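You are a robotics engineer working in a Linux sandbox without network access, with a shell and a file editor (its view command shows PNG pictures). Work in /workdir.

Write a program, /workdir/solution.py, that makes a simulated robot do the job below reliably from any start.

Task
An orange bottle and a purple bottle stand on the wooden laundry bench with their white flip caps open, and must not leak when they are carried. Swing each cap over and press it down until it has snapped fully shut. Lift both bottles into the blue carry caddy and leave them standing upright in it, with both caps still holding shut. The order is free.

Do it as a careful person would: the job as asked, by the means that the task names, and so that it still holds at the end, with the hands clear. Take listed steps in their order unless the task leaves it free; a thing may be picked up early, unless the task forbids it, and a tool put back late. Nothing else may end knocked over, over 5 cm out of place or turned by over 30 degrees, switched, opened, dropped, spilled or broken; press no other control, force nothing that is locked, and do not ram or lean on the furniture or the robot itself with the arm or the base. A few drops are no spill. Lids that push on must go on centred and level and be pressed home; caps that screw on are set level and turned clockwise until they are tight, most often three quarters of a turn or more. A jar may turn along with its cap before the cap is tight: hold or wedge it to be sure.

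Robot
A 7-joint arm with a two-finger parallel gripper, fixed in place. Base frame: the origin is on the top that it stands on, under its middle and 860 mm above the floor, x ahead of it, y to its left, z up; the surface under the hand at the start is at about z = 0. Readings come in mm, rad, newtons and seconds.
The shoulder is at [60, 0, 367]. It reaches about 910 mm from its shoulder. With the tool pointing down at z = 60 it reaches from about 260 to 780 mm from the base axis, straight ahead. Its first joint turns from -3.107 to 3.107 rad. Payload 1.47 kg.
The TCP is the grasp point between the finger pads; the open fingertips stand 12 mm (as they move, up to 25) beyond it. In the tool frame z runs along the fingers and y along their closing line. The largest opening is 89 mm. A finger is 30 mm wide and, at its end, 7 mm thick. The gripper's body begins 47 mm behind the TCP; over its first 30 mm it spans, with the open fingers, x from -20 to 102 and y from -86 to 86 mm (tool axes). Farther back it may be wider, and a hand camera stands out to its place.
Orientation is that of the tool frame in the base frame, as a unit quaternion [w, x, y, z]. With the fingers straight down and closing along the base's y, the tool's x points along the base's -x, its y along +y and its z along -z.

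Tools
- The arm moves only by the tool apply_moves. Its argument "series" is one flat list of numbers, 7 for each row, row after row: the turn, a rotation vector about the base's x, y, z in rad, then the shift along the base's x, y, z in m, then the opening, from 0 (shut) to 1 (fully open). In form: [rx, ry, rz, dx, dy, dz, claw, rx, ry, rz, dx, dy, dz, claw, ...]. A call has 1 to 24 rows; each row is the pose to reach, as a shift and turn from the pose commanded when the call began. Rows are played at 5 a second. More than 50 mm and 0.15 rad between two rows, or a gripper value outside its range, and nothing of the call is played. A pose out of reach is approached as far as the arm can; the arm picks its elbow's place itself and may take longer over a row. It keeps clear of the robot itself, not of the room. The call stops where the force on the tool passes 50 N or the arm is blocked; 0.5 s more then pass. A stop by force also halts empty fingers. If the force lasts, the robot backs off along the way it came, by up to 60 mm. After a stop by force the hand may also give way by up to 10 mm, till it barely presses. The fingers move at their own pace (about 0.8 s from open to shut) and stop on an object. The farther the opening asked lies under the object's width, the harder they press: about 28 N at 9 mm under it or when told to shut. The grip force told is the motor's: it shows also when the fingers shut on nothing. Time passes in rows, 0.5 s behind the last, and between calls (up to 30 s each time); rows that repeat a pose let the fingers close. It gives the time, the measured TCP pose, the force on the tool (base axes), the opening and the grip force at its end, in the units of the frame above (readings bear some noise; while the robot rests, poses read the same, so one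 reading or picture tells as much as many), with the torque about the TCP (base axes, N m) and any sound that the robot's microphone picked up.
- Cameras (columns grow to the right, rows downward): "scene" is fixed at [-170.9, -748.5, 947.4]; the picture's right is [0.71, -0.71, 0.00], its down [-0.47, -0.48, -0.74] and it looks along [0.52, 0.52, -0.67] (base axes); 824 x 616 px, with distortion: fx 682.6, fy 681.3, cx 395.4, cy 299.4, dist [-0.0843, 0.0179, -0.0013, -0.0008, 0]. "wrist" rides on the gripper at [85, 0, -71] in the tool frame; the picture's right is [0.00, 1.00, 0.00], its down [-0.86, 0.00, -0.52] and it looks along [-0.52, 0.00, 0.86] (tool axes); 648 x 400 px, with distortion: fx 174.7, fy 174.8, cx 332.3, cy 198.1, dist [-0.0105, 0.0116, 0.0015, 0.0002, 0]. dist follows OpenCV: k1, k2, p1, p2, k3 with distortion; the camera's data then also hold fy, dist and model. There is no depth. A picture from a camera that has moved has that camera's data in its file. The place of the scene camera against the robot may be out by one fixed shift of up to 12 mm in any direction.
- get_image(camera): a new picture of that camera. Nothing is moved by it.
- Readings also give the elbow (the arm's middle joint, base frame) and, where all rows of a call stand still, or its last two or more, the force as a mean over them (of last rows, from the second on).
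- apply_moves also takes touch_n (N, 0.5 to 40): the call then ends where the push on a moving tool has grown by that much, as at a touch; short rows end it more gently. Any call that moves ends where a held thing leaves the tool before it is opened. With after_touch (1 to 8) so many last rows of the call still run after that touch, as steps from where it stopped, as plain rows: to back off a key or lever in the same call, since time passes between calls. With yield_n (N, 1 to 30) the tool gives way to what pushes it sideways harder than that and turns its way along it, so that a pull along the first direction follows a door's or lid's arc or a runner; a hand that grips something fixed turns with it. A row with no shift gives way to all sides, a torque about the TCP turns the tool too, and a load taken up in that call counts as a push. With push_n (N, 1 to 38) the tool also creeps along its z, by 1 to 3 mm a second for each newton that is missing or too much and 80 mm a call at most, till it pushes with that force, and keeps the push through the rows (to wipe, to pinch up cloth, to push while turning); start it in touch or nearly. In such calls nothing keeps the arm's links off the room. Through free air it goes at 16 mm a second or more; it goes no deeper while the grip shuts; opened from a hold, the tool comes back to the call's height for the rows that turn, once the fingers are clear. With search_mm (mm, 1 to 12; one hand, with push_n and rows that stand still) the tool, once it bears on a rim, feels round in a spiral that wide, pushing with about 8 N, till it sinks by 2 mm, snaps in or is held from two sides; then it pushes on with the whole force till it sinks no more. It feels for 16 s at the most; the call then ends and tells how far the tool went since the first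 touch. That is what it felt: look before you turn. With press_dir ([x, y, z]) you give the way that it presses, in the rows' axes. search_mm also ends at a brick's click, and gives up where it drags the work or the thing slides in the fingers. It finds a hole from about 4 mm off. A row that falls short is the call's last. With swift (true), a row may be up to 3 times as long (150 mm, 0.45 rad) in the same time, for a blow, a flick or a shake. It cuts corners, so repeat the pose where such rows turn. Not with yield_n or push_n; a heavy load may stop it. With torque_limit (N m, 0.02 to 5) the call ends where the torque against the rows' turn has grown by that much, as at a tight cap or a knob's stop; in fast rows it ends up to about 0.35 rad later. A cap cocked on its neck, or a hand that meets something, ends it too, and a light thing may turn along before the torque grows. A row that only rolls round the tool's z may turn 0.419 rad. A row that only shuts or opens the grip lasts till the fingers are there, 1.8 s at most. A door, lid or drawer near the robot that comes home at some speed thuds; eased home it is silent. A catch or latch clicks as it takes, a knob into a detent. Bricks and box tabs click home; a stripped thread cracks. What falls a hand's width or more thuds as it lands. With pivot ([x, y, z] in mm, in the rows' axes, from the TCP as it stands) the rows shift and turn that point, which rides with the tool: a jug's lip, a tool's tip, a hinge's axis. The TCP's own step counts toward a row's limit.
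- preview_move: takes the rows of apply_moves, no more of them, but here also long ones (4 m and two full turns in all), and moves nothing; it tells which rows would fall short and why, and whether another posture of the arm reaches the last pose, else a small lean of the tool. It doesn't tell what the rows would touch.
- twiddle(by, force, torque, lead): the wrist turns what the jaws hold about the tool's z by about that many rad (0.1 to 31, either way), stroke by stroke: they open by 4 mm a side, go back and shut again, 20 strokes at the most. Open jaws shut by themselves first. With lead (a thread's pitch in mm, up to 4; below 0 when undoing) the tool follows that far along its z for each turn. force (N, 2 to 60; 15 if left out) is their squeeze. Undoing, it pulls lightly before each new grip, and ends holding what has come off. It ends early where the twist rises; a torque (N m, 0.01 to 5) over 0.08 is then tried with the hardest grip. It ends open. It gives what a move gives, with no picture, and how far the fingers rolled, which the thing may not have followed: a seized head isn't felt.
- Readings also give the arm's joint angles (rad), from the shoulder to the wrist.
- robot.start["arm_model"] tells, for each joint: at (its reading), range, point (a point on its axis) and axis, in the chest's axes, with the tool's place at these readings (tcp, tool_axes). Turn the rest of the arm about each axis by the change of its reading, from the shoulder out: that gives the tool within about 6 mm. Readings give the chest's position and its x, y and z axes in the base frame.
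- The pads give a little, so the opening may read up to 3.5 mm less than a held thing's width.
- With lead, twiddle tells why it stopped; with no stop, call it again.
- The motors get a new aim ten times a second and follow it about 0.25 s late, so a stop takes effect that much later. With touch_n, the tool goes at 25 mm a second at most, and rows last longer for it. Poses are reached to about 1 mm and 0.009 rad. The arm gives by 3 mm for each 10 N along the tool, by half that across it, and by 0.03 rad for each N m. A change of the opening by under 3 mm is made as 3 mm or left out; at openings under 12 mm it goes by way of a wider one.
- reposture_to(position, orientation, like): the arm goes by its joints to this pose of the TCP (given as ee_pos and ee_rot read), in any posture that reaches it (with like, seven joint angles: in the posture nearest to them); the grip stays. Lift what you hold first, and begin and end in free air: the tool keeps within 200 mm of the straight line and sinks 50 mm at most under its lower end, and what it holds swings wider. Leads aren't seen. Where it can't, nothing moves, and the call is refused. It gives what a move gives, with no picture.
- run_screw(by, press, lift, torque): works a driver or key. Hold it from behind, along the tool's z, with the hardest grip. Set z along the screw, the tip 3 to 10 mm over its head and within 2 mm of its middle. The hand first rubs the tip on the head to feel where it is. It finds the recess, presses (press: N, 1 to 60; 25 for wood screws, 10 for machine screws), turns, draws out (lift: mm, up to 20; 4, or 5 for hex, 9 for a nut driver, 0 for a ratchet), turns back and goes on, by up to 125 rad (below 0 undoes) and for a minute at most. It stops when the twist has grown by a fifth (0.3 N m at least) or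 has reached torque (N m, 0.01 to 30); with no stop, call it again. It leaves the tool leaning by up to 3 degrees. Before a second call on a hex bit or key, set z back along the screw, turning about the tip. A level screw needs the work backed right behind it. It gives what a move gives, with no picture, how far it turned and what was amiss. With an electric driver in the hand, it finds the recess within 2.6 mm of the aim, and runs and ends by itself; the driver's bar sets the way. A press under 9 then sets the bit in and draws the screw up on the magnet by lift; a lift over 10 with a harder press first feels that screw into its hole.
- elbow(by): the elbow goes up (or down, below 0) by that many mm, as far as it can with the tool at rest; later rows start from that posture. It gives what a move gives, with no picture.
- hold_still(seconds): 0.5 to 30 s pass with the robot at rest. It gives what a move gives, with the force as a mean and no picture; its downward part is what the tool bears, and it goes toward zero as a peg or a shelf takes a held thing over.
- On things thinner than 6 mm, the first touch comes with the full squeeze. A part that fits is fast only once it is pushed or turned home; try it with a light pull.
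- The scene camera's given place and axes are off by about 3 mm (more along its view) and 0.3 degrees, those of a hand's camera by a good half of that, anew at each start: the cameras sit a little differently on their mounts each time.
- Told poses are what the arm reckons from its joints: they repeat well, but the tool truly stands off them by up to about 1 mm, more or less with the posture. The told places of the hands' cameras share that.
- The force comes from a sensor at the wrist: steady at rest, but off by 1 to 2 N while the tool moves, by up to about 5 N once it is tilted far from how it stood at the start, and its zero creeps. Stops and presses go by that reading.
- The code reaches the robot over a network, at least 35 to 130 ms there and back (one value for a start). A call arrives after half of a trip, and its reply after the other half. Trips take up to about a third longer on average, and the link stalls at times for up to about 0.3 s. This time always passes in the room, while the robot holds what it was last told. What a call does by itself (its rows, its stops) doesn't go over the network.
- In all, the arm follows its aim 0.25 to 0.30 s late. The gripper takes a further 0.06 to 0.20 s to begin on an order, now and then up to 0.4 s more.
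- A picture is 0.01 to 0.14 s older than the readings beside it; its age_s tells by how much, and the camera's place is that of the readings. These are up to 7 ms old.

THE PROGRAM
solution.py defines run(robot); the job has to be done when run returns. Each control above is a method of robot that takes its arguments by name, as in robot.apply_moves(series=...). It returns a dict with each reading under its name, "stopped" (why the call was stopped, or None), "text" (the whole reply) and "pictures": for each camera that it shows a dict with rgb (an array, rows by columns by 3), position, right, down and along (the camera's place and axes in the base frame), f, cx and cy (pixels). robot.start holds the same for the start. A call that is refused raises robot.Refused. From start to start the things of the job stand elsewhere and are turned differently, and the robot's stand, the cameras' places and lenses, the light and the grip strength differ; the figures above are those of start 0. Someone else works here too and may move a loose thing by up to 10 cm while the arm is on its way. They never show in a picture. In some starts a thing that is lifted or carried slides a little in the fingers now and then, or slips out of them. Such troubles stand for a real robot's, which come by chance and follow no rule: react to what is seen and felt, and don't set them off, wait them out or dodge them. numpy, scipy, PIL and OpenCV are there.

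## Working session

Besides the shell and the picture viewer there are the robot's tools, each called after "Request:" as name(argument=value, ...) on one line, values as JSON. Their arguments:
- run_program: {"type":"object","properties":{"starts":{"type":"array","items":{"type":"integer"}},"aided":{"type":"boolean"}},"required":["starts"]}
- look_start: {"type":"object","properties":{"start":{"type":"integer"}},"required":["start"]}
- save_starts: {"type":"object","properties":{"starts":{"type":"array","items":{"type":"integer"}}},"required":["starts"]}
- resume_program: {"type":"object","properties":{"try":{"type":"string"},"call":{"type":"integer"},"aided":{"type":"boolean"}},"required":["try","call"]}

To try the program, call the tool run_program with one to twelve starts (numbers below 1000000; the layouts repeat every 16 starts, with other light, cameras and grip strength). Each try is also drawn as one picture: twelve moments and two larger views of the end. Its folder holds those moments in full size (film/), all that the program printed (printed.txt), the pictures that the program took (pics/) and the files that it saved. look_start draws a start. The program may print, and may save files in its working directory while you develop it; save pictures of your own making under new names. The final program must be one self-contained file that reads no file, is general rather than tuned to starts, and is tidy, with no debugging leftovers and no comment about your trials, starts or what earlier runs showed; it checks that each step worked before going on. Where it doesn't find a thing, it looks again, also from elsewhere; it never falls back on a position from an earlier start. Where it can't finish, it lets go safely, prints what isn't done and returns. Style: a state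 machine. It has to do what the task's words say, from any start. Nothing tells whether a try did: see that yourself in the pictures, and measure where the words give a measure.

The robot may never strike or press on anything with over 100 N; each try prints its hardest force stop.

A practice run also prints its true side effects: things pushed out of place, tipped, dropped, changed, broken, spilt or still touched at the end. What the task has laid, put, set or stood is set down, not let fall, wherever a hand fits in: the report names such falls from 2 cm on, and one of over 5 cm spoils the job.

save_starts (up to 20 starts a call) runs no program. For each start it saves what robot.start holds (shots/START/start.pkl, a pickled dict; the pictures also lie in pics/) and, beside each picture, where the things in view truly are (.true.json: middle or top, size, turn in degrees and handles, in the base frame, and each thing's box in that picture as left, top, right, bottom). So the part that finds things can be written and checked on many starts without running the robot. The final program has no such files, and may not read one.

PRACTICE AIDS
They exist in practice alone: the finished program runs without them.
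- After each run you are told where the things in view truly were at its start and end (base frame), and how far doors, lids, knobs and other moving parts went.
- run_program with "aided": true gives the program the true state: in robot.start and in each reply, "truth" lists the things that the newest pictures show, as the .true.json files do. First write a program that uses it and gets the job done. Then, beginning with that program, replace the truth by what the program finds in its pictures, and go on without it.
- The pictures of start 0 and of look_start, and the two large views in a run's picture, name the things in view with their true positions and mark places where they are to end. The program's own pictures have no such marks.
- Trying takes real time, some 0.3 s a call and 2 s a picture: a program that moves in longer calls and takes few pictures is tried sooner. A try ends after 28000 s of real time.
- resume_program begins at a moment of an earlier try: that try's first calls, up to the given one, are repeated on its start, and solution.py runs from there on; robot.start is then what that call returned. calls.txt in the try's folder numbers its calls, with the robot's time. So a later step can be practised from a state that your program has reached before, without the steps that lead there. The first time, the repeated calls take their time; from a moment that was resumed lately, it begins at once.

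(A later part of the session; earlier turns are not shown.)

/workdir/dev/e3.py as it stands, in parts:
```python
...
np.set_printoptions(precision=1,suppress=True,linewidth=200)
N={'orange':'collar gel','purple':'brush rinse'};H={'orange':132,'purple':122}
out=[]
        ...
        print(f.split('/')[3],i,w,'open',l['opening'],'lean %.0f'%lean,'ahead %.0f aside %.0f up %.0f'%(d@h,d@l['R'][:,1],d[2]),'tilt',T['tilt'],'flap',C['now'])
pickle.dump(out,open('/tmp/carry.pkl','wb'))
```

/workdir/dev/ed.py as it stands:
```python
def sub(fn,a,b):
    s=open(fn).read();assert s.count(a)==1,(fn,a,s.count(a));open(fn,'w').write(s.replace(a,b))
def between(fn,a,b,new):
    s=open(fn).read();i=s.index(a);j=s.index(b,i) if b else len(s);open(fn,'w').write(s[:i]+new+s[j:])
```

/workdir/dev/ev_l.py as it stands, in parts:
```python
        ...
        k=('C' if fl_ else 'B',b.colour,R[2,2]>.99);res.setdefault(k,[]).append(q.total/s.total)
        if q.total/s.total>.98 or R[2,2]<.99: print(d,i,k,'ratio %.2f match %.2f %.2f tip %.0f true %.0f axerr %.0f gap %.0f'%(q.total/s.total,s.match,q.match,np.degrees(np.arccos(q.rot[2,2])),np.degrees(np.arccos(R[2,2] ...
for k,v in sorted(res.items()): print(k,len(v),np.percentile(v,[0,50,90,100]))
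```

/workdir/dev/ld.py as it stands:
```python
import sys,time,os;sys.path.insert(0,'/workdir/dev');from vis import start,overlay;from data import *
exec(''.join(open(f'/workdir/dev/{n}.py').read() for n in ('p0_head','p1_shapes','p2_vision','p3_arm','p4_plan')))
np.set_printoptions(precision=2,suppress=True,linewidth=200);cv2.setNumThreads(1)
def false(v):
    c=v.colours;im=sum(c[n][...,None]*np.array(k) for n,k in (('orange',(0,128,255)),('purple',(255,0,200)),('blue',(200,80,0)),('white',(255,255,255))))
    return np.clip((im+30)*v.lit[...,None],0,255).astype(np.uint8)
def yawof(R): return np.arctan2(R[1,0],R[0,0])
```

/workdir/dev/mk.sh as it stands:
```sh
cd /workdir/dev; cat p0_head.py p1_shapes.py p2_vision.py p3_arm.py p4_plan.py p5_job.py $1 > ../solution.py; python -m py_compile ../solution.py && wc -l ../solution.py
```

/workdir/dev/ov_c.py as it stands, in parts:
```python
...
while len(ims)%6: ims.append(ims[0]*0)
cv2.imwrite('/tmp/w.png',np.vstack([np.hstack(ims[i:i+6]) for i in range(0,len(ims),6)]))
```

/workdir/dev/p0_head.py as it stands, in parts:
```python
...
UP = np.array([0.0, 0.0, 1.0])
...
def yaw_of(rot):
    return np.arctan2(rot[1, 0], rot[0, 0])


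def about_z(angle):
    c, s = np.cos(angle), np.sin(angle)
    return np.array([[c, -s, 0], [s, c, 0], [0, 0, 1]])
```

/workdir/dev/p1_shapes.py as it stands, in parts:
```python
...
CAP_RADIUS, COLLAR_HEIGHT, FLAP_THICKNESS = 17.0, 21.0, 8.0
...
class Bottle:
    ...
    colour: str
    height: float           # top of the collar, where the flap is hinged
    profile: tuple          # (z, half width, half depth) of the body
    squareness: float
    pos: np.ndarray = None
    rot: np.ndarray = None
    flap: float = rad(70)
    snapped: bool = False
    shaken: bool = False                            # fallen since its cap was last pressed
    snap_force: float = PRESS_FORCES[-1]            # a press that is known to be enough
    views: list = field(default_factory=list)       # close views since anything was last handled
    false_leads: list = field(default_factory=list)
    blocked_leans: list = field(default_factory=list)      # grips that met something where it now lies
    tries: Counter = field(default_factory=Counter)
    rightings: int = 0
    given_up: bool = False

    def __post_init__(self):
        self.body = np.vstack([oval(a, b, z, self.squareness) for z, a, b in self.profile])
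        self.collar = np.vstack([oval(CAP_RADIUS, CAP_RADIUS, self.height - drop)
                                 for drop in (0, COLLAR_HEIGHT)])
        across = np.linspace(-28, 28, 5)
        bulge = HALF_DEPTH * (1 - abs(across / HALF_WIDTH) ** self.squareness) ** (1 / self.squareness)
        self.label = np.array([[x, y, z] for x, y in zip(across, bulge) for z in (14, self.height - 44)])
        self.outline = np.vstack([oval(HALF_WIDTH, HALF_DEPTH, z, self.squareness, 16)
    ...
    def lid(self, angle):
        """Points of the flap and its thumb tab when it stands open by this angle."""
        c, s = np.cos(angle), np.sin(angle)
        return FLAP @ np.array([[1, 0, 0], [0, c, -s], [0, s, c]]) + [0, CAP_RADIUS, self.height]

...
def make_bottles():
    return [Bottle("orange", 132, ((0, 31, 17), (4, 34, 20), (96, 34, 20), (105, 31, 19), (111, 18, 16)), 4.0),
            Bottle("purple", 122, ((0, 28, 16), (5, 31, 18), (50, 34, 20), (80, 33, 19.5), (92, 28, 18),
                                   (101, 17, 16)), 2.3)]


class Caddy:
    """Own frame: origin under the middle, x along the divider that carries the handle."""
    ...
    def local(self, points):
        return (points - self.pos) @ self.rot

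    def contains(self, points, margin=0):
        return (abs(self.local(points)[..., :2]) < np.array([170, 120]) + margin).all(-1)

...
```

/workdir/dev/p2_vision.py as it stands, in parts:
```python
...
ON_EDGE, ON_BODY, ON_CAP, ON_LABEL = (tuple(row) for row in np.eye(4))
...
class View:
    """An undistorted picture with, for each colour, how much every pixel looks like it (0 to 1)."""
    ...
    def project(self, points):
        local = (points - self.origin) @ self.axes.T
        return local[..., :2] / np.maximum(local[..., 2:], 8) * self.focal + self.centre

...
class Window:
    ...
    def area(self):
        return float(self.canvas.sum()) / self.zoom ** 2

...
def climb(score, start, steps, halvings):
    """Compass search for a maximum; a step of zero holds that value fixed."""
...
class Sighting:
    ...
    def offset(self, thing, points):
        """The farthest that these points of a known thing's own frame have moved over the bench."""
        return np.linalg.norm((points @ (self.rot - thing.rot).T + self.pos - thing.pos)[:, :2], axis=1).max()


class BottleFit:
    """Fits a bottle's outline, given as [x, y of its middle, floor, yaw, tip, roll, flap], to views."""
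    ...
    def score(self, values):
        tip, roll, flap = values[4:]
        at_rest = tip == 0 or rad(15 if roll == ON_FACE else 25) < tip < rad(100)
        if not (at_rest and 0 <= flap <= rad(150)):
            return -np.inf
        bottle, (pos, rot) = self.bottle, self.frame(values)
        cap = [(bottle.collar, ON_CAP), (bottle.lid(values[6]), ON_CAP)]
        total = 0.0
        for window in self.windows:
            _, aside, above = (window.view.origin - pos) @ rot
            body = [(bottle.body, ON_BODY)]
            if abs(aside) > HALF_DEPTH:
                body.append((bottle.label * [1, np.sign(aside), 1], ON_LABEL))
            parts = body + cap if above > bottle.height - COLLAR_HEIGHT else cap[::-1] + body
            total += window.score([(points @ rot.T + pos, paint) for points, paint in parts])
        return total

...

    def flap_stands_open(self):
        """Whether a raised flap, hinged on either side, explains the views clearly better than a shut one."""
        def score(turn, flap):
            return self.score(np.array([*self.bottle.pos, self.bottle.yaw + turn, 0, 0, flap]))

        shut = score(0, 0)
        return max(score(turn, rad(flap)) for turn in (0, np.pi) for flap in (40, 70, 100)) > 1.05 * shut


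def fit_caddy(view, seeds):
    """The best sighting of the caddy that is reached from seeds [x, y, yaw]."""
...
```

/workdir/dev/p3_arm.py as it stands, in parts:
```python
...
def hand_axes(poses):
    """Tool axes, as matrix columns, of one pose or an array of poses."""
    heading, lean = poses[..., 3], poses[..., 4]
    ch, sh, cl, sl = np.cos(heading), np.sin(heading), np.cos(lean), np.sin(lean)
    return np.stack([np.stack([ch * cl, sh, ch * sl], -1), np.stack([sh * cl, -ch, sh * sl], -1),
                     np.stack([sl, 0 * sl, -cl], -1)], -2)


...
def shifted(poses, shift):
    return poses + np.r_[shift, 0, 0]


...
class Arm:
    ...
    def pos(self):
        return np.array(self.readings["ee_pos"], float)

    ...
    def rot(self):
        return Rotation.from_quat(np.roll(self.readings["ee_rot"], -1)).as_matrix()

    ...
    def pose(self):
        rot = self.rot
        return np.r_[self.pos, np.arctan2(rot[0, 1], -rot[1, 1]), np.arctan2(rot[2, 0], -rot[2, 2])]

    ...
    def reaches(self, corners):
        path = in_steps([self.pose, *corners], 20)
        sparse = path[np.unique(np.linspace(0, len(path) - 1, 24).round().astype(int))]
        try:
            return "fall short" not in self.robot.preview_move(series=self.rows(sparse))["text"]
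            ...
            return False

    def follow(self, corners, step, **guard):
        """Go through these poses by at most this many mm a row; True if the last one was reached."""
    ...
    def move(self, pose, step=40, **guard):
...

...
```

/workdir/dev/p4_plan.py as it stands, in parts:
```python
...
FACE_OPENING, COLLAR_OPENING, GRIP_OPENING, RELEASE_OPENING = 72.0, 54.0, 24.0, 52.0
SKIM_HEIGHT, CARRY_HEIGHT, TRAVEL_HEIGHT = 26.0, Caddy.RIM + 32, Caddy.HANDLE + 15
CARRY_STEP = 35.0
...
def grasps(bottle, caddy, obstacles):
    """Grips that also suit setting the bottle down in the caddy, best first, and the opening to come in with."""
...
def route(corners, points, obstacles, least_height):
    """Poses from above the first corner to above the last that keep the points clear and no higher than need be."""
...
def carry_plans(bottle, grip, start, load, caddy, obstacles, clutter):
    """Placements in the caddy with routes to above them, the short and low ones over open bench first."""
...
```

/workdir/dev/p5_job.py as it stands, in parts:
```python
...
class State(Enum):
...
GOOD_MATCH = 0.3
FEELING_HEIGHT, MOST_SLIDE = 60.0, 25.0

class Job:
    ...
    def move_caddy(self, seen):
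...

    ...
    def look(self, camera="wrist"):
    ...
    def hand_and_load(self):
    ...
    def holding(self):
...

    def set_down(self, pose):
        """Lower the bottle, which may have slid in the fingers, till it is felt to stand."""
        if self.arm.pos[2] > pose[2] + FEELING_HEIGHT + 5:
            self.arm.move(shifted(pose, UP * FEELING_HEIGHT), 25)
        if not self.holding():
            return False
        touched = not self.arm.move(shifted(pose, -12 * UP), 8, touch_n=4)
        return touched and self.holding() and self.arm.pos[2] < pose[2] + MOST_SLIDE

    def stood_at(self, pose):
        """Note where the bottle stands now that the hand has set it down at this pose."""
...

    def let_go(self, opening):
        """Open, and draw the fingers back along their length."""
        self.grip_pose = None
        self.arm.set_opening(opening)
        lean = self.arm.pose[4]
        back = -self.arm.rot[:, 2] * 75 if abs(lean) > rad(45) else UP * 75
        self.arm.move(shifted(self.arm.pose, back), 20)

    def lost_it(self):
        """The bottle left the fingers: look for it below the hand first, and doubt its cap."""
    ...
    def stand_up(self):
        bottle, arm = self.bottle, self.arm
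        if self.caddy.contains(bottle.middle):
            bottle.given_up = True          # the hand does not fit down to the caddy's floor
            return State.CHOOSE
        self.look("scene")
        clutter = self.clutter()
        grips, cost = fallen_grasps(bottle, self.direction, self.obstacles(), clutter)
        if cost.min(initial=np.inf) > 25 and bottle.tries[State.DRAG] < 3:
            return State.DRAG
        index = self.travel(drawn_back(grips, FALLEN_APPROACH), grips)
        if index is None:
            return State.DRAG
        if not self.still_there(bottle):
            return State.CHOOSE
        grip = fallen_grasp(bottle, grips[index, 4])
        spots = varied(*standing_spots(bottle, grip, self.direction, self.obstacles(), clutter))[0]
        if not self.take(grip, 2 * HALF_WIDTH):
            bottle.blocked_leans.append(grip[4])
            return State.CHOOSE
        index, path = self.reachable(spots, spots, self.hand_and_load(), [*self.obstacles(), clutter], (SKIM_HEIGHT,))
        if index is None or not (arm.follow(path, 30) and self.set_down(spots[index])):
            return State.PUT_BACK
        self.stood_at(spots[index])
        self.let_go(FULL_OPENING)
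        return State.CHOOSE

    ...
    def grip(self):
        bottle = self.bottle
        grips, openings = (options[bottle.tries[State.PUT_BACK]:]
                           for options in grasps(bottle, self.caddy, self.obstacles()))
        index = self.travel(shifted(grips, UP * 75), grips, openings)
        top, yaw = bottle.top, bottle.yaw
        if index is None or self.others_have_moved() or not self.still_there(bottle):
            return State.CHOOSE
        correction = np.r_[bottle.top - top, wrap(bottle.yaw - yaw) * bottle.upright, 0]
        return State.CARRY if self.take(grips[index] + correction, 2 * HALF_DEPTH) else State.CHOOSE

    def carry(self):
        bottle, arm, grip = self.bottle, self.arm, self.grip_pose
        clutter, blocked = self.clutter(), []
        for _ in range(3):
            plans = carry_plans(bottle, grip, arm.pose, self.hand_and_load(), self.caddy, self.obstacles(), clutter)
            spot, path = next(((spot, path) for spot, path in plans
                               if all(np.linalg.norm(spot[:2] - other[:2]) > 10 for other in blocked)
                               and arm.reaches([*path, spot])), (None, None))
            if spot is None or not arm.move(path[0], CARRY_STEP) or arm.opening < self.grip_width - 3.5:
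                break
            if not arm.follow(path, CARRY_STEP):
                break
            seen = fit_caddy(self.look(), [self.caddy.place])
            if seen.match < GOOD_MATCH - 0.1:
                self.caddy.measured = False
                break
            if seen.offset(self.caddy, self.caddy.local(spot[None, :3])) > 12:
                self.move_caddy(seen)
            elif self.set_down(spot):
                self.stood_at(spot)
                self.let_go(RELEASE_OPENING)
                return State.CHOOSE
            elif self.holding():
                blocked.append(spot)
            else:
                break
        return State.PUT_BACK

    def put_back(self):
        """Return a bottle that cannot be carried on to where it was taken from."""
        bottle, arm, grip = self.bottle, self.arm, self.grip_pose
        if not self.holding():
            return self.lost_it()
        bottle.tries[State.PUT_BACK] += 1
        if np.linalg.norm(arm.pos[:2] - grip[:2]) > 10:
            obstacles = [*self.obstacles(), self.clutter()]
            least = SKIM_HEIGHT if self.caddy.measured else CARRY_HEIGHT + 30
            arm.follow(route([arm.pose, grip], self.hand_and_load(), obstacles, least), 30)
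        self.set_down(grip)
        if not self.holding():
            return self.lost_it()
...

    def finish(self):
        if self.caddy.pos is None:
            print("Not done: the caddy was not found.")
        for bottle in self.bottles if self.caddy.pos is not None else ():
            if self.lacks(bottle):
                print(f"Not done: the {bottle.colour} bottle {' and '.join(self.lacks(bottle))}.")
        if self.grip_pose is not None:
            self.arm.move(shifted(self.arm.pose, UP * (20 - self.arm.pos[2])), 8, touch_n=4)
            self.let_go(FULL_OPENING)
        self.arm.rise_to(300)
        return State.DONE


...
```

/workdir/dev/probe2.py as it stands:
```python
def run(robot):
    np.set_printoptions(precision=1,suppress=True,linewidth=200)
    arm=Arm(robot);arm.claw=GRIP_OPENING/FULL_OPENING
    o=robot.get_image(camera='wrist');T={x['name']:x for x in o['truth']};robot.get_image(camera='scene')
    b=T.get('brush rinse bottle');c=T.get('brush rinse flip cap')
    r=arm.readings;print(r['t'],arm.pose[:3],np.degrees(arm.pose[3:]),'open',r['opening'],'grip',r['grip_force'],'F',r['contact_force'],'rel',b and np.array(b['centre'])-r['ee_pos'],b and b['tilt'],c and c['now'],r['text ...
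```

```bash
cd /workdir/dev; export OPENBLAS_NUM_THREADS=1; cat ed.py; python - <<'E'
from ed import *
sub('p2_vision.py','''            return -np.inf
        bottle, (pos, rot) = self.bottle, self.frame(values)
        cap = [(bottle.collar, ON_CAP), (bottle.lid(values[6]), ON_CAP)]
''','''            return -np.inf
        return self.evidence_for(*self.frame(values), flap)

    def evidence_for(self, pos, rot, flap):
        bottle = self.bottle
        cap = [(bottle.collar, ON_CAP), (bottle.lid(flap), ON_CAP)]
''')
sub('p2_vision.py','''    def flap_stands_open(self):''','''    def in_hand(self, tcp, closing_line):
        """The best fit of a bottle that may have slid ahead or down and swung between the fingers."""
        def frame(values):
            swing = Rotation.from_rotvec(closing_line * values[2]).as_matrix()
            slid = self.bottle.pos + np.cross(UP, closing_line) * values[0] - UP * values[1]
            return tcp + swing @ (slid - tcp), swing @ self.bottle.rot

        def score(values):
            return self.evidence_for(*frame(values), 0.0)

        seeds = itertools.product((-18, 0, 18), (0, 28), (0,))
        total, values = max((climb(score, seed, [6, 6, 0.1], 2) for seed in seeds), key=lambda fit: fit[0])
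        self.values=values
        return Sighting(*frame(values), score(values) / (self.windows[0].area() + 1), total)

    def flap_stands_open(self):''')
E
cat > ev_h.py <<'E'
from ld import *
import pickle
D=pickle.load(open('/tmp/carry.pkl','rb'))
N={'orange':'collar gel','purple':'brush rinse'}
ims=[]
for run,i,l in D:
    w=l['who'];b=[x for x in make_bottles() if x.colour==w][0];T=l['truth'][N[w]+' bottle'];C=l['truth'][N[w]+' flip cap']
    c=np.array(T['centre'],float);cc=np.array(C['centre'],float);ax=(cc-c)/np.linalg.norm(cc-c)
    R=l['R'];h=np.array([-R[1,1],R[0,1],0]);y=R[:,1]
    hinge=np.array(C['pivot'])-cc;s=np.sign(hinge@y)
    b.rot=about_z(np.arctan2(s*y[1],s*y[0])-np.pi/2);b.pos=l['p']+UP*(24-b.height);b.flap=0;b.snapped=True
    v=View(l['pic'],True);t=time.time();f=BottleFit(b,[v]);seen=f.in_hand(l['p'],y)
    foot=c-ax*b.height/2;e=seen.pos-foot;d=foot-b.pos
    print(run,i,w[0],'lean %3.0f'%np.degrees(np.arctan2(R[2,0],-R[2,2])),'true foot %3.0f %3.0f tilt %2d'%(d@h,d[2],T['tilt']),'| err %3.0f %3.0f'%(e@h,e[2]),'tilt %3.0f'%np.degrees(f.values[2]),'match %.2f'%seen.match,'%.2fs'%(time.time()-t))
    im=l['pic']['rgb'][:,:,::-1].copy()
    for pts in (b.body,b.collar,b.lid(0)):
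        cv2.polylines(im,[cv2.convexHull(v.project(pts@seen.rot.T+seen.pos).astype(np.int32))],True,(0,255,0),1)
    im=im[90:340,250:415].copy();cv2.putText(im,f'{run[:3]}_{run[9:]}:{i}',(2,12),0,.45,(0,255,255),1);ims.append(im)
ims=ims[-27:]
cv2.imwrite('/tmp/w.png',np.vstack([np.hstack(ims[i:i+9]) for i in range(0,27,9)]))
E
python ev_h.py
```

```text
def sub(fn,a,b):
    s=open(fn).read();assert s.count(a)==1,(fn,a,s.count(a));open(fn,'w').write(s.replace(a,b))
def between(fn,a,b,new):
    s=open(fn).read();i=s.index(a);j=s.index(b,i) if b else len(s);open(fn,'w').write(s[:i]+new+s[j:])
007_start12 11 o lean -20 true foot   1   0 tilt  0 | err   5  -0 tilt   6 match 0.57 0.06s
007_start12 16 p lean -10 true foot   4  -0 tilt  0 | err  13  -3 tilt  14 match 0.80 0.06s
007_start3 11 o lean -20 true foot  -2  -0 tilt  1 | err   3   0 tilt   1 match 0.63 0.06s
007_start3 16 p lean -10 true foot  -1   1 tilt  0 | err  18  -6 tilt  14 match 0.77 0.05s
008_start1 24 p lean -10 true foot   3  -0 tilt  0 | err  11  -5 tilt  14 match 0.63 0.06s
008_start14 11 o lean  30 true foot  -2   0 tilt  0 | err   4   1 tilt   0 match 0.88 0.07s
008_start14 16 p lean -20 true foot  -1   0 tilt  0 | err   5  -0 tilt   3 match 0.66 0.06s
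008_start15 11 o lean -20 true foot   3  -3 tilt  1 | err  -1   3 tilt   0 match 0.62 0.06s
008_start15 16 p lean -20 true foot   1  -0 tilt  0 | err   5   0 tilt   3 match 0.55 0.06s
008_start20 11 o lean  10 true foot   1  -8 tilt  0 | err   2  -0 tilt   1 match 0.67 0.05s
008_start20 34 p lean  40 true foot  -0  -0 tilt  0 | err   0   6 tilt   0 match 0.80 0.06s
008_start23 119 p lean  30 true foot  -3  -0 tilt  0 | err  13  13 tilt   4 match 0.62 0.07s
008_start5 19 o lean  30 true foot  -1   0 tilt  1 | err  -2  12 tilt  -1 match 0.49 0.06s
008_start6 11 o lean -20 true foot   1   0 tilt  1 | err   1  -0 tilt   3 match 0.57 0.06s
008_start6 16 p lean -20 true foot   1   0 tilt  0 | err   4   0 tilt   3 match 0.48 0.06s
008_start8 11 o lean -20 true foot   1  -0 tilt  1 | err   1   0 tilt   3 match 0.59 0.05s
008_start8 16 p lean -20 true foot  -2  -1 tilt  1 | err  10   0 tilt   6 match 0.57 0.06s
009_start6 46 o lean -20 true foot   1   1 tilt  0 | err   1  -1 tilt   3 match 0.54 0.06s
009_start6 51 p lean -20 true foot   1  -1 tilt  0 | err  13   1 tilt   7 match 0.40 0.06s
009_start8 56 o lean -20 true foot   3   0 tilt  0 | err  -1  -0 tilt   3 match 0.68 0.06s
009_start8 61 p lean -20 true foot   0  -0 tilt  0 | err   5   1 tilt   4 match 0.60 0.06s
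010_start0 11 o lean -20 true foot   1  -0 tilt  0 | err   1   0 tilt   3 match 0.60 0.06s
010_start0 16 p lean -10 true foot   3  -1 tilt  0 | err  10  -5 tilt  13 match 0.74 0.06s
010_start2 11 o lean -20 true foot   1   0 tilt  1 | err   8  -1 tilt   7 match 0.57 0.07s
010_start2 16 p lean -20 true foot  -1   1 tilt  0 | err   7  -0 tilt   7 match 0.77 0.06s
010_start23 11 o lean -20 true foot   3   0 tilt  1 | err   0   8 tilt  -4 match 0.40 0.06s
010_start23 16 p lean  30 true foot   0   1 tilt  1 | err  -5  14 tilt  -4 match 0.38 0.06s
010_start4 11 o lean  10 true foot  -1  -1 tilt  0 | err   1  -2 tilt   0 match 0.57 0.05s
010_start4 16 p lean  40 true foot  -2   0 tilt  0 | err   5  -6 tilt   1 match 0.93 0.06s
010_start5 11 o lean  30 true foot  -1  -6 tilt  0 | err  -1  18 tilt  -1 match 0.44 0.06s
010_start7 13 o lean -20 true foot   2  -1 tilt  0 | err  -2   0 tilt   6 match 0.63 0.06s
010_start7 18 p lean  30 true foot   2   0 tilt  0 | err   1   9 tilt   1 match 0.47 0.06s
014_start21 11 o lean -21 true foot  -1  -0 tilt  0 | err   8   1 tilt   3 match 0.53 0.07s
014_start21 16 p lean  30 true foot   1   0 tilt  0 | err  -1  14 tilt  -1 match 0.30 0.06s
014_start5 11 o lean -20 true foot  -1  -4 tilt  1 | err   5   5 tilt   1 match 0.63 0.06s
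014_start5 16 p lean  30 true foot  -2   1 tilt  0 | err  -0  13 tilt  -1 match 0.44 0.06s
015_start5 13 p lean  41 true foot   0  -1 tilt  0 | err  -0   5 tilt   0 match 0.94 0.06s
018_start17 11 o lean  -0 true foot  -1 -31 tilt  1 | err   1  41 tilt -11 match 0.42 0.07s
018_start17 16 p lean  -0 true foot   1 -31 tilt  0 | err   9  35 tilt  -6 match 0.45 0.06s
018_start19 13 o lean  -0 true foot   2 -31 tilt  0 | err   5  38 tilt  -9 match 0.37 0.06s
018_start22 25 o lean   0 true foot   2 -31 tilt  1 | err   0  41 tilt -10 match 0.48 0.08s
018_start22 30 p lean   0 true foot  -1 -31 tilt  2 | err   5  36 tilt  -9 match 0.39 0.05s
019_start24 11 o lean -20 true foot   3   0 tilt  1 | err  -2   6 tilt  -3 match 0.42 0.06s
019_start24 16 p lean -20 true foot   1  -1 tilt  0 | err  14  -1 tilt  10 match 0.68 0.07s
019_start25 12 p lean -20 true foot   2   1 tilt  1 | err   5  -1 tilt   6 match 0.59 0.06s
019_start25 17 o lean -21 true foot  -0  -0 tilt  0 | err   5   1 tilt   3 match 0.50 0.06s
019_start26 12 p lean -20 true foot  -3   0 tilt  0 | err  10  -1 tilt   9 match 0.45 0.06s
019_start26 19 o lean -20 true foot  -1  -1 tilt  1 | err   4  12 tilt  -6 match 0.39 0.07s
019_start27 12 p lean -10 true foot   2   0 tilt  0 | err  15  -5 tilt  14 match 0.79 0.07s
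019_start27 17 o lean -20 true foot   3   0 tilt  0 | err   5   0 tilt   4 match 0.51 0.07s
019_start28 12 p lean -10 true foot   1  -0 tilt  0 | err  15  -6 tilt  16 match 0.46 0.06s
019_start28 17 o lean  30 true foot  -0   1 tilt  0 | err  -2   8 tilt  -1 match 0.27 0.06s
019_start29 11 o lean  30 true foot  -2  -1 tilt  0 | err  -7  10 tilt  -6 match 0.73 0.06s
019_start29 16 p lean -20 true foot -18 -26 tilt  3 | err  17  26 tilt  -6 match 0.51 0.06s
019_start29 20 p lean  20 true foot -21 -33 tilt 13 | err   8  41 tilt  -6 match 0.31 0.06s
019_start37 12 p lean  30 true foot  -1  -1 tilt  0 | err  10   1 tilt   4 match 0.90 0.06s
019_start37 17 o lean -20 true foot   1   1 tilt  0 | err   1  -1 tilt   3 match 0.62 0.06s
019_start39 12 p lean -20 true foot   2  -1 tilt  0 | err   7   0 tilt   9 match 0.58 0.06s
019_start39 17 o lean -20 true foot  -2   1 tilt  1 | err  -2   2 tilt   3 match 0.76 0.06s
```

View /tmp/w.png

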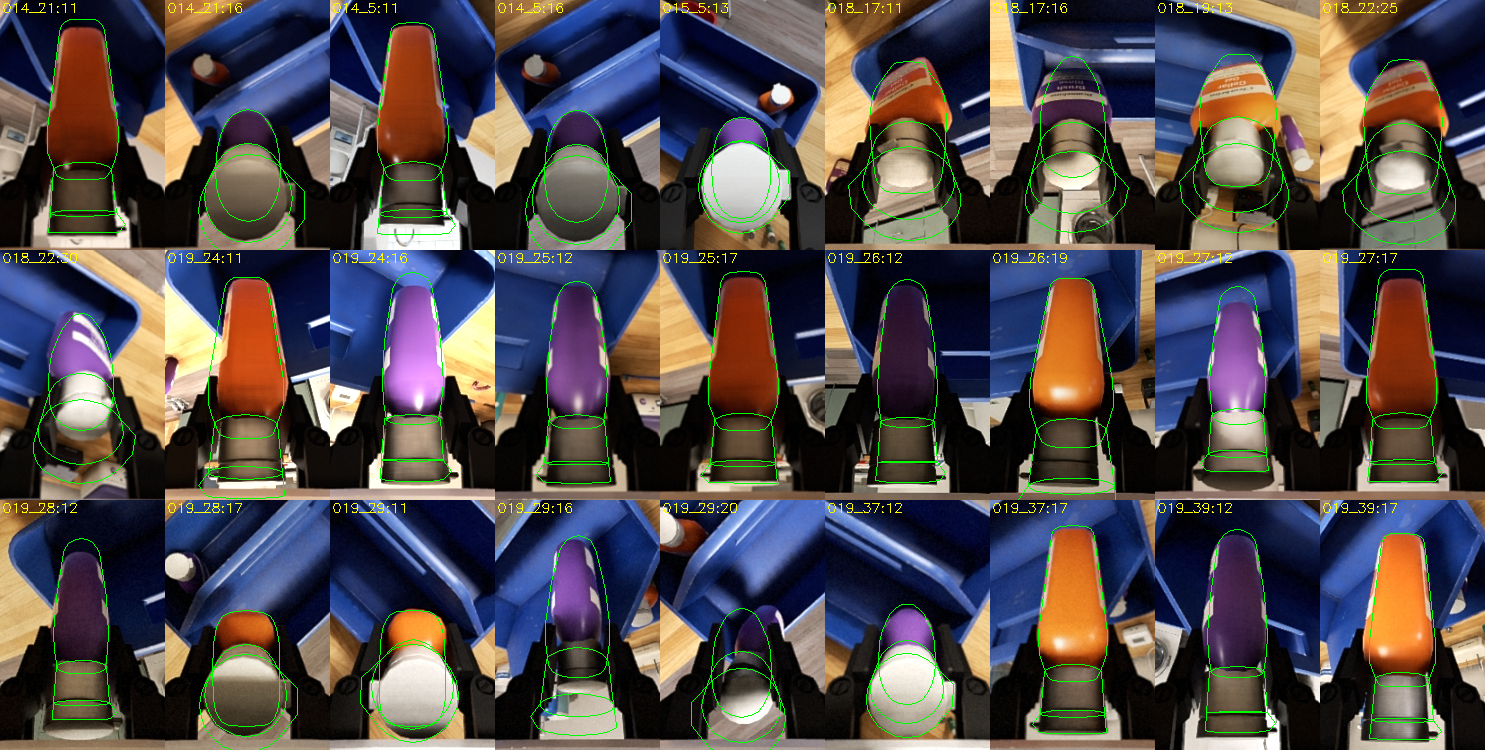

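```bash
cd /workdir/dev; export OPENBLAS_NUM_THREADS=1; python - <<'E'
from ed import *
between('p2_vision.py','    def in_hand(self','    def flap_stands_open','')
sub('p2_vision.py','''        return self.evidence_for(*self.frame(values), flap)

    def evidence_for(self, pos, rot, flap):
        bottle = self.bottle
''','''        bottle, (pos, rot) = self.bottle, self.frame(values)
''')
f='p5_job.py'
sub(f,'FEELING_HEIGHT, MOST_SLIDE = 60.0, 25.0','FEELING_HEIGHT, SMALL_SLIDE, SLIDE_TO_COLLAR = 60.0, 22.0, 28.0')
between(f,'    def set_down(self','    def let_go(self','''    def new_slide(self):
        """How far the bottle has sunk since the last check if the fingers have had to close on its collar."""
        if not self.holding() or self.arm.opening > self.grip_width - 3.5:
            return 0.0
        self.grip_pose, self.grip_width = shifted(self.grip_pose, UP * SLIDE_TO_COLLAR), self.arm.opening
        self.bottle.shaken = True
        return SLIDE_TO_COLLAR

    def set_down(self, pose):
        """Lower the bottle, which may have slid in the fingers, till it is felt to stand."""
        arm = self.arm
        if arm.pos[2] > pose[2] + FEELING_HEIGHT + 5 and arm.opening > 2 * CAP_RADIUS + 2.5:
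            arm.move(shifted(pose, UP * FEELING_HEIGHT), 25)
        if not self.holding():
            return False
        touched = not arm.move(shifted(pose, -18 * UP), 8, touch_n=4)
        return arm.pos[2] < pose[2] + self.new_slide() + SMALL_SLIDE and touched and self.holding()

    def note_standing(self):
        """Note where the bottle stands now that the hand has set it down."""
        bottle, turn = self.bottle, self.arm.rot @ hand_axes(self.grip_pose).T
        foot = self.arm.pos + turn @ (bottle.pos - self.grip_pose[:3])
        bottle.pos = np.r_[foot[:2], Caddy.FLOOR * self.caddy.contains(foot)]
        bottle.rot = about_z(yaw_of(turn @ bottle.rot))

''')
sub(f,'        self.stood_at(spots[index])\n','        self.note_standing()\n')
between(f,'    def carry(self','    def finish(self','''    def carry(self):
        bottle, arm = self.bottle, self.arm
        clutter, blocked = self.clutter(), []
        for _ in range(3):
            plans = carry_plans(bottle, self.grip_pose, arm.pose, self.hand_and_load(), self.caddy, self.obstacles(),
                                clutter)
            spot, path = next(((spot, path) for spot, path in plans
                               if all(np.linalg.norm(spot[:2] - other[:2]) > 10 for other in blocked)
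                               and arm.reaches([*path, spot])), (None, None))
            if spot is None:
                break
            low = max(np.argmax(path[:, 2] > self.grip_pose[2] + SKIM_HEIGHT + 4), 1)
            if not arm.follow(path[:low], CARRY_STEP) or self.new_slide():
                return State.PUT_BACK
            if not arm.follow(path[low - 1:], CARRY_STEP):
                return State.PUT_BACK
            spot = shifted(spot, UP * self.new_slide())
            seen = fit_caddy(self.look(), [self.caddy.place])
            if seen.match < GOOD_MATCH - 0.1:
                self.caddy.measured = False
                return State.PUT_BACK
            if seen.offset(self.caddy, self.caddy.local(spot[None, :3])) > 12:
                self.move_caddy(seen)
            elif self.set_down(spot):
                self.note_standing()
                self.let_go(RELEASE_OPENING)
                return State.CHOOSE
            elif self.holding():
                blocked.append(spot)
            else:
                return State.PUT_BACK
        bottle.useless_grips += 1
        return State.PUT_BACK

    def put_back(self):
        """Stand a bottle that cannot be carried on right here if it is low over the bench, else where it was."""
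        bottle, arm = self.bottle, self.arm
        self.new_slide()
        low = bottle.upright and arm.pos[2] < self.grip_pose[2] + SKIM_HEIGHT + 10 and not self.caddy.contains(arm.pos)
        if self.holding() and not low and np.linalg.norm(arm.pos[:2] - self.grip_pose[:2]) > 10:
            obstacles = [*self.obstacles(), self.clutter()]
            least = SKIM_HEIGHT if self.caddy.measured else CARRY_HEIGHT + 30
            arm.follow(route([arm.pose, self.grip_pose], self.hand_and_load(), obstacles, least), 30)
        self.set_down(shifted(arm.pose, UP * (self.grip_pose[2] - arm.pos[2])))
        if not self.holding():
            return self.lost_it()
        if bottle.upright:
            self.note_standing()
        self.let_go(self.grip_width + 20)
        return State.CHOOSE

''')
sub(f,'''        grips, openings = (options[bottle.tries[State.PUT_BACK]:]
                           for options in grasps(bottle, self.caddy, self.obstacles()))
''','''        grips, openings = (options[bottle.useless_grips:] for options in grasps(bottle, self.caddy, self.obstacles()))
''')
sub('p1_shapes.py','    rightings: int = 0\n','    rightings: int = 0\n    useless_grips: int = 0                          # grips with which no place in the caddy was reached\n')
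sub('p1_shapes.py','# fallen since its cap was last pressed','# fallen or slid since its cap was last pressed')
E
sh mk.sh devlog.py; awk 'length>120' p?_*.py; cat devdrop.py devlay.py
```

```text
1518 ../solution.py


# ======== practice harness: let go at a random moment of the carry
_rng=None;_left=[5]
_carry=Job.carry
def _drop(self):
    b,arm,g=self.bottle,self.arm,self.grip_pose
    if _left[0]==0: return _carry(self)
    _left[0]-=1
    plans=carry_plans(b,g,arm.pose,self.hand_and_load(),self.caddy,self.obstacles(),self.clutter())
    if not plans: return _carry(self)
    spot,path=plans[0]
    A=in_steps([arm.pose,*path],35);D=in_steps([A[-1],shifted(spot,UP*FEELING_HEIGHT)],25)
    P=np.vstack([A,A[-1:],A[-1:],D]);n=int(_rng.integers(int(len(P)*FROM)+2,len(P)))
    first=max(n-8,0)
    if first: arm.follow(P[:first],40)
    part=P[first:n+3];R=np.array(arm.rows(part)).reshape(-1,7);R[n-first:,6]=.62
    arm.note(self.robot.apply_moves(series=R.ravel().tolist()));arm.claw=.62;arm.set_opening(55)
    self.look('scene');self.look();T=_TRUTH.get(_NAMES[b.colour]+' bottle',{})
    _say('=== DROP',b.colour,n,'of',len(P),P[n,:3],'over caddy' if self.caddy.contains(P[n,:3]) else 'bench','->',T.get('centre'),'tilt',T.get('tilt'),'IN' if T and self.caddy.contains(np.array(T['centre'])) else 'OUT')
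    b.tries.clear();self.tries.clear()
    return self.lost_it()
Job.carry=_drop
_run=run
def run(robot):
    global _rng
    _rng=np.random.default_rng(int(robot.start['pictures']['scene']['f']*10)+SEED)
    _run(robot)
SEED=0;FROM=0.2


# ======== practice harness: lay a bottle down at random places and recover it
_rng=None;_left=[3]
_carry=Job.carry
def _lay(self):
    b,arm,g=self.bottle,self.arm,self.grip_pose
    if _left[0]==0: return _carry(self)
    _left[0]-=1;load=held_points(np.vstack([b.outline,b.collar]),b,g);ob=self.obstacles()
    near=_rng.random()<.6
    for _ in range(20000):
        p=(SHOULDER*[1,1,0]+about_z(self.direction)@[_rng.uniform(200,720),_rng.uniform(-110,170),0])
        lean=g[4]+rad(55)*(1 if g[4]<rad(5) else -1)
        pose=np.r_[p,_rng.uniform(-np.pi,np.pi),lean];pose[2]=8-carried(pose,load)[:,2].min()
        if not strain(pose)<6 or carried(pose,hand_points(89))[:,2].min()<25 or self.caddy.contains(p): continue
        gl=clearance(pose,load,ob);gc=self.caddy.distance(carried(pose,load)).min()
        if gl<8 or clearance(pose,hand_points(70),ob)<15 or (near and gc>30): continue
        w=(carried(pose,np.vstack([load,hand_points(70)]))-SHOULDER*[1,1,0])@about_z(self.direction)
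        if w[w[:,2]<130,1].max()>190 or w[:len(load),1].min()<-130: continue
        k,path=self.reachable(pose[None],pose[None],self.hand_and_load(),self.obstacles(),(120,))
        if k is not None: break
    arm.follow(path,30);arm.move(pose,15);arm.set_opening(70);arm.set_opening(70)
    arm.move(shifted(arm.pose,-arm.rot[:,2]*40),20)
    _say('=== LAID',near,pose[:3],np.degrees(pose[3:]));b.tries.clear();self.tries.clear()
    return self.lost_it()
Job.carry=_lay
_run=run
def run(robot):
    global _rng
    _rng=np.random.default_rng(int(robot.start['pictures']['scene']['f']*10)+SEED)
    _run(robot)
SEED=0
```

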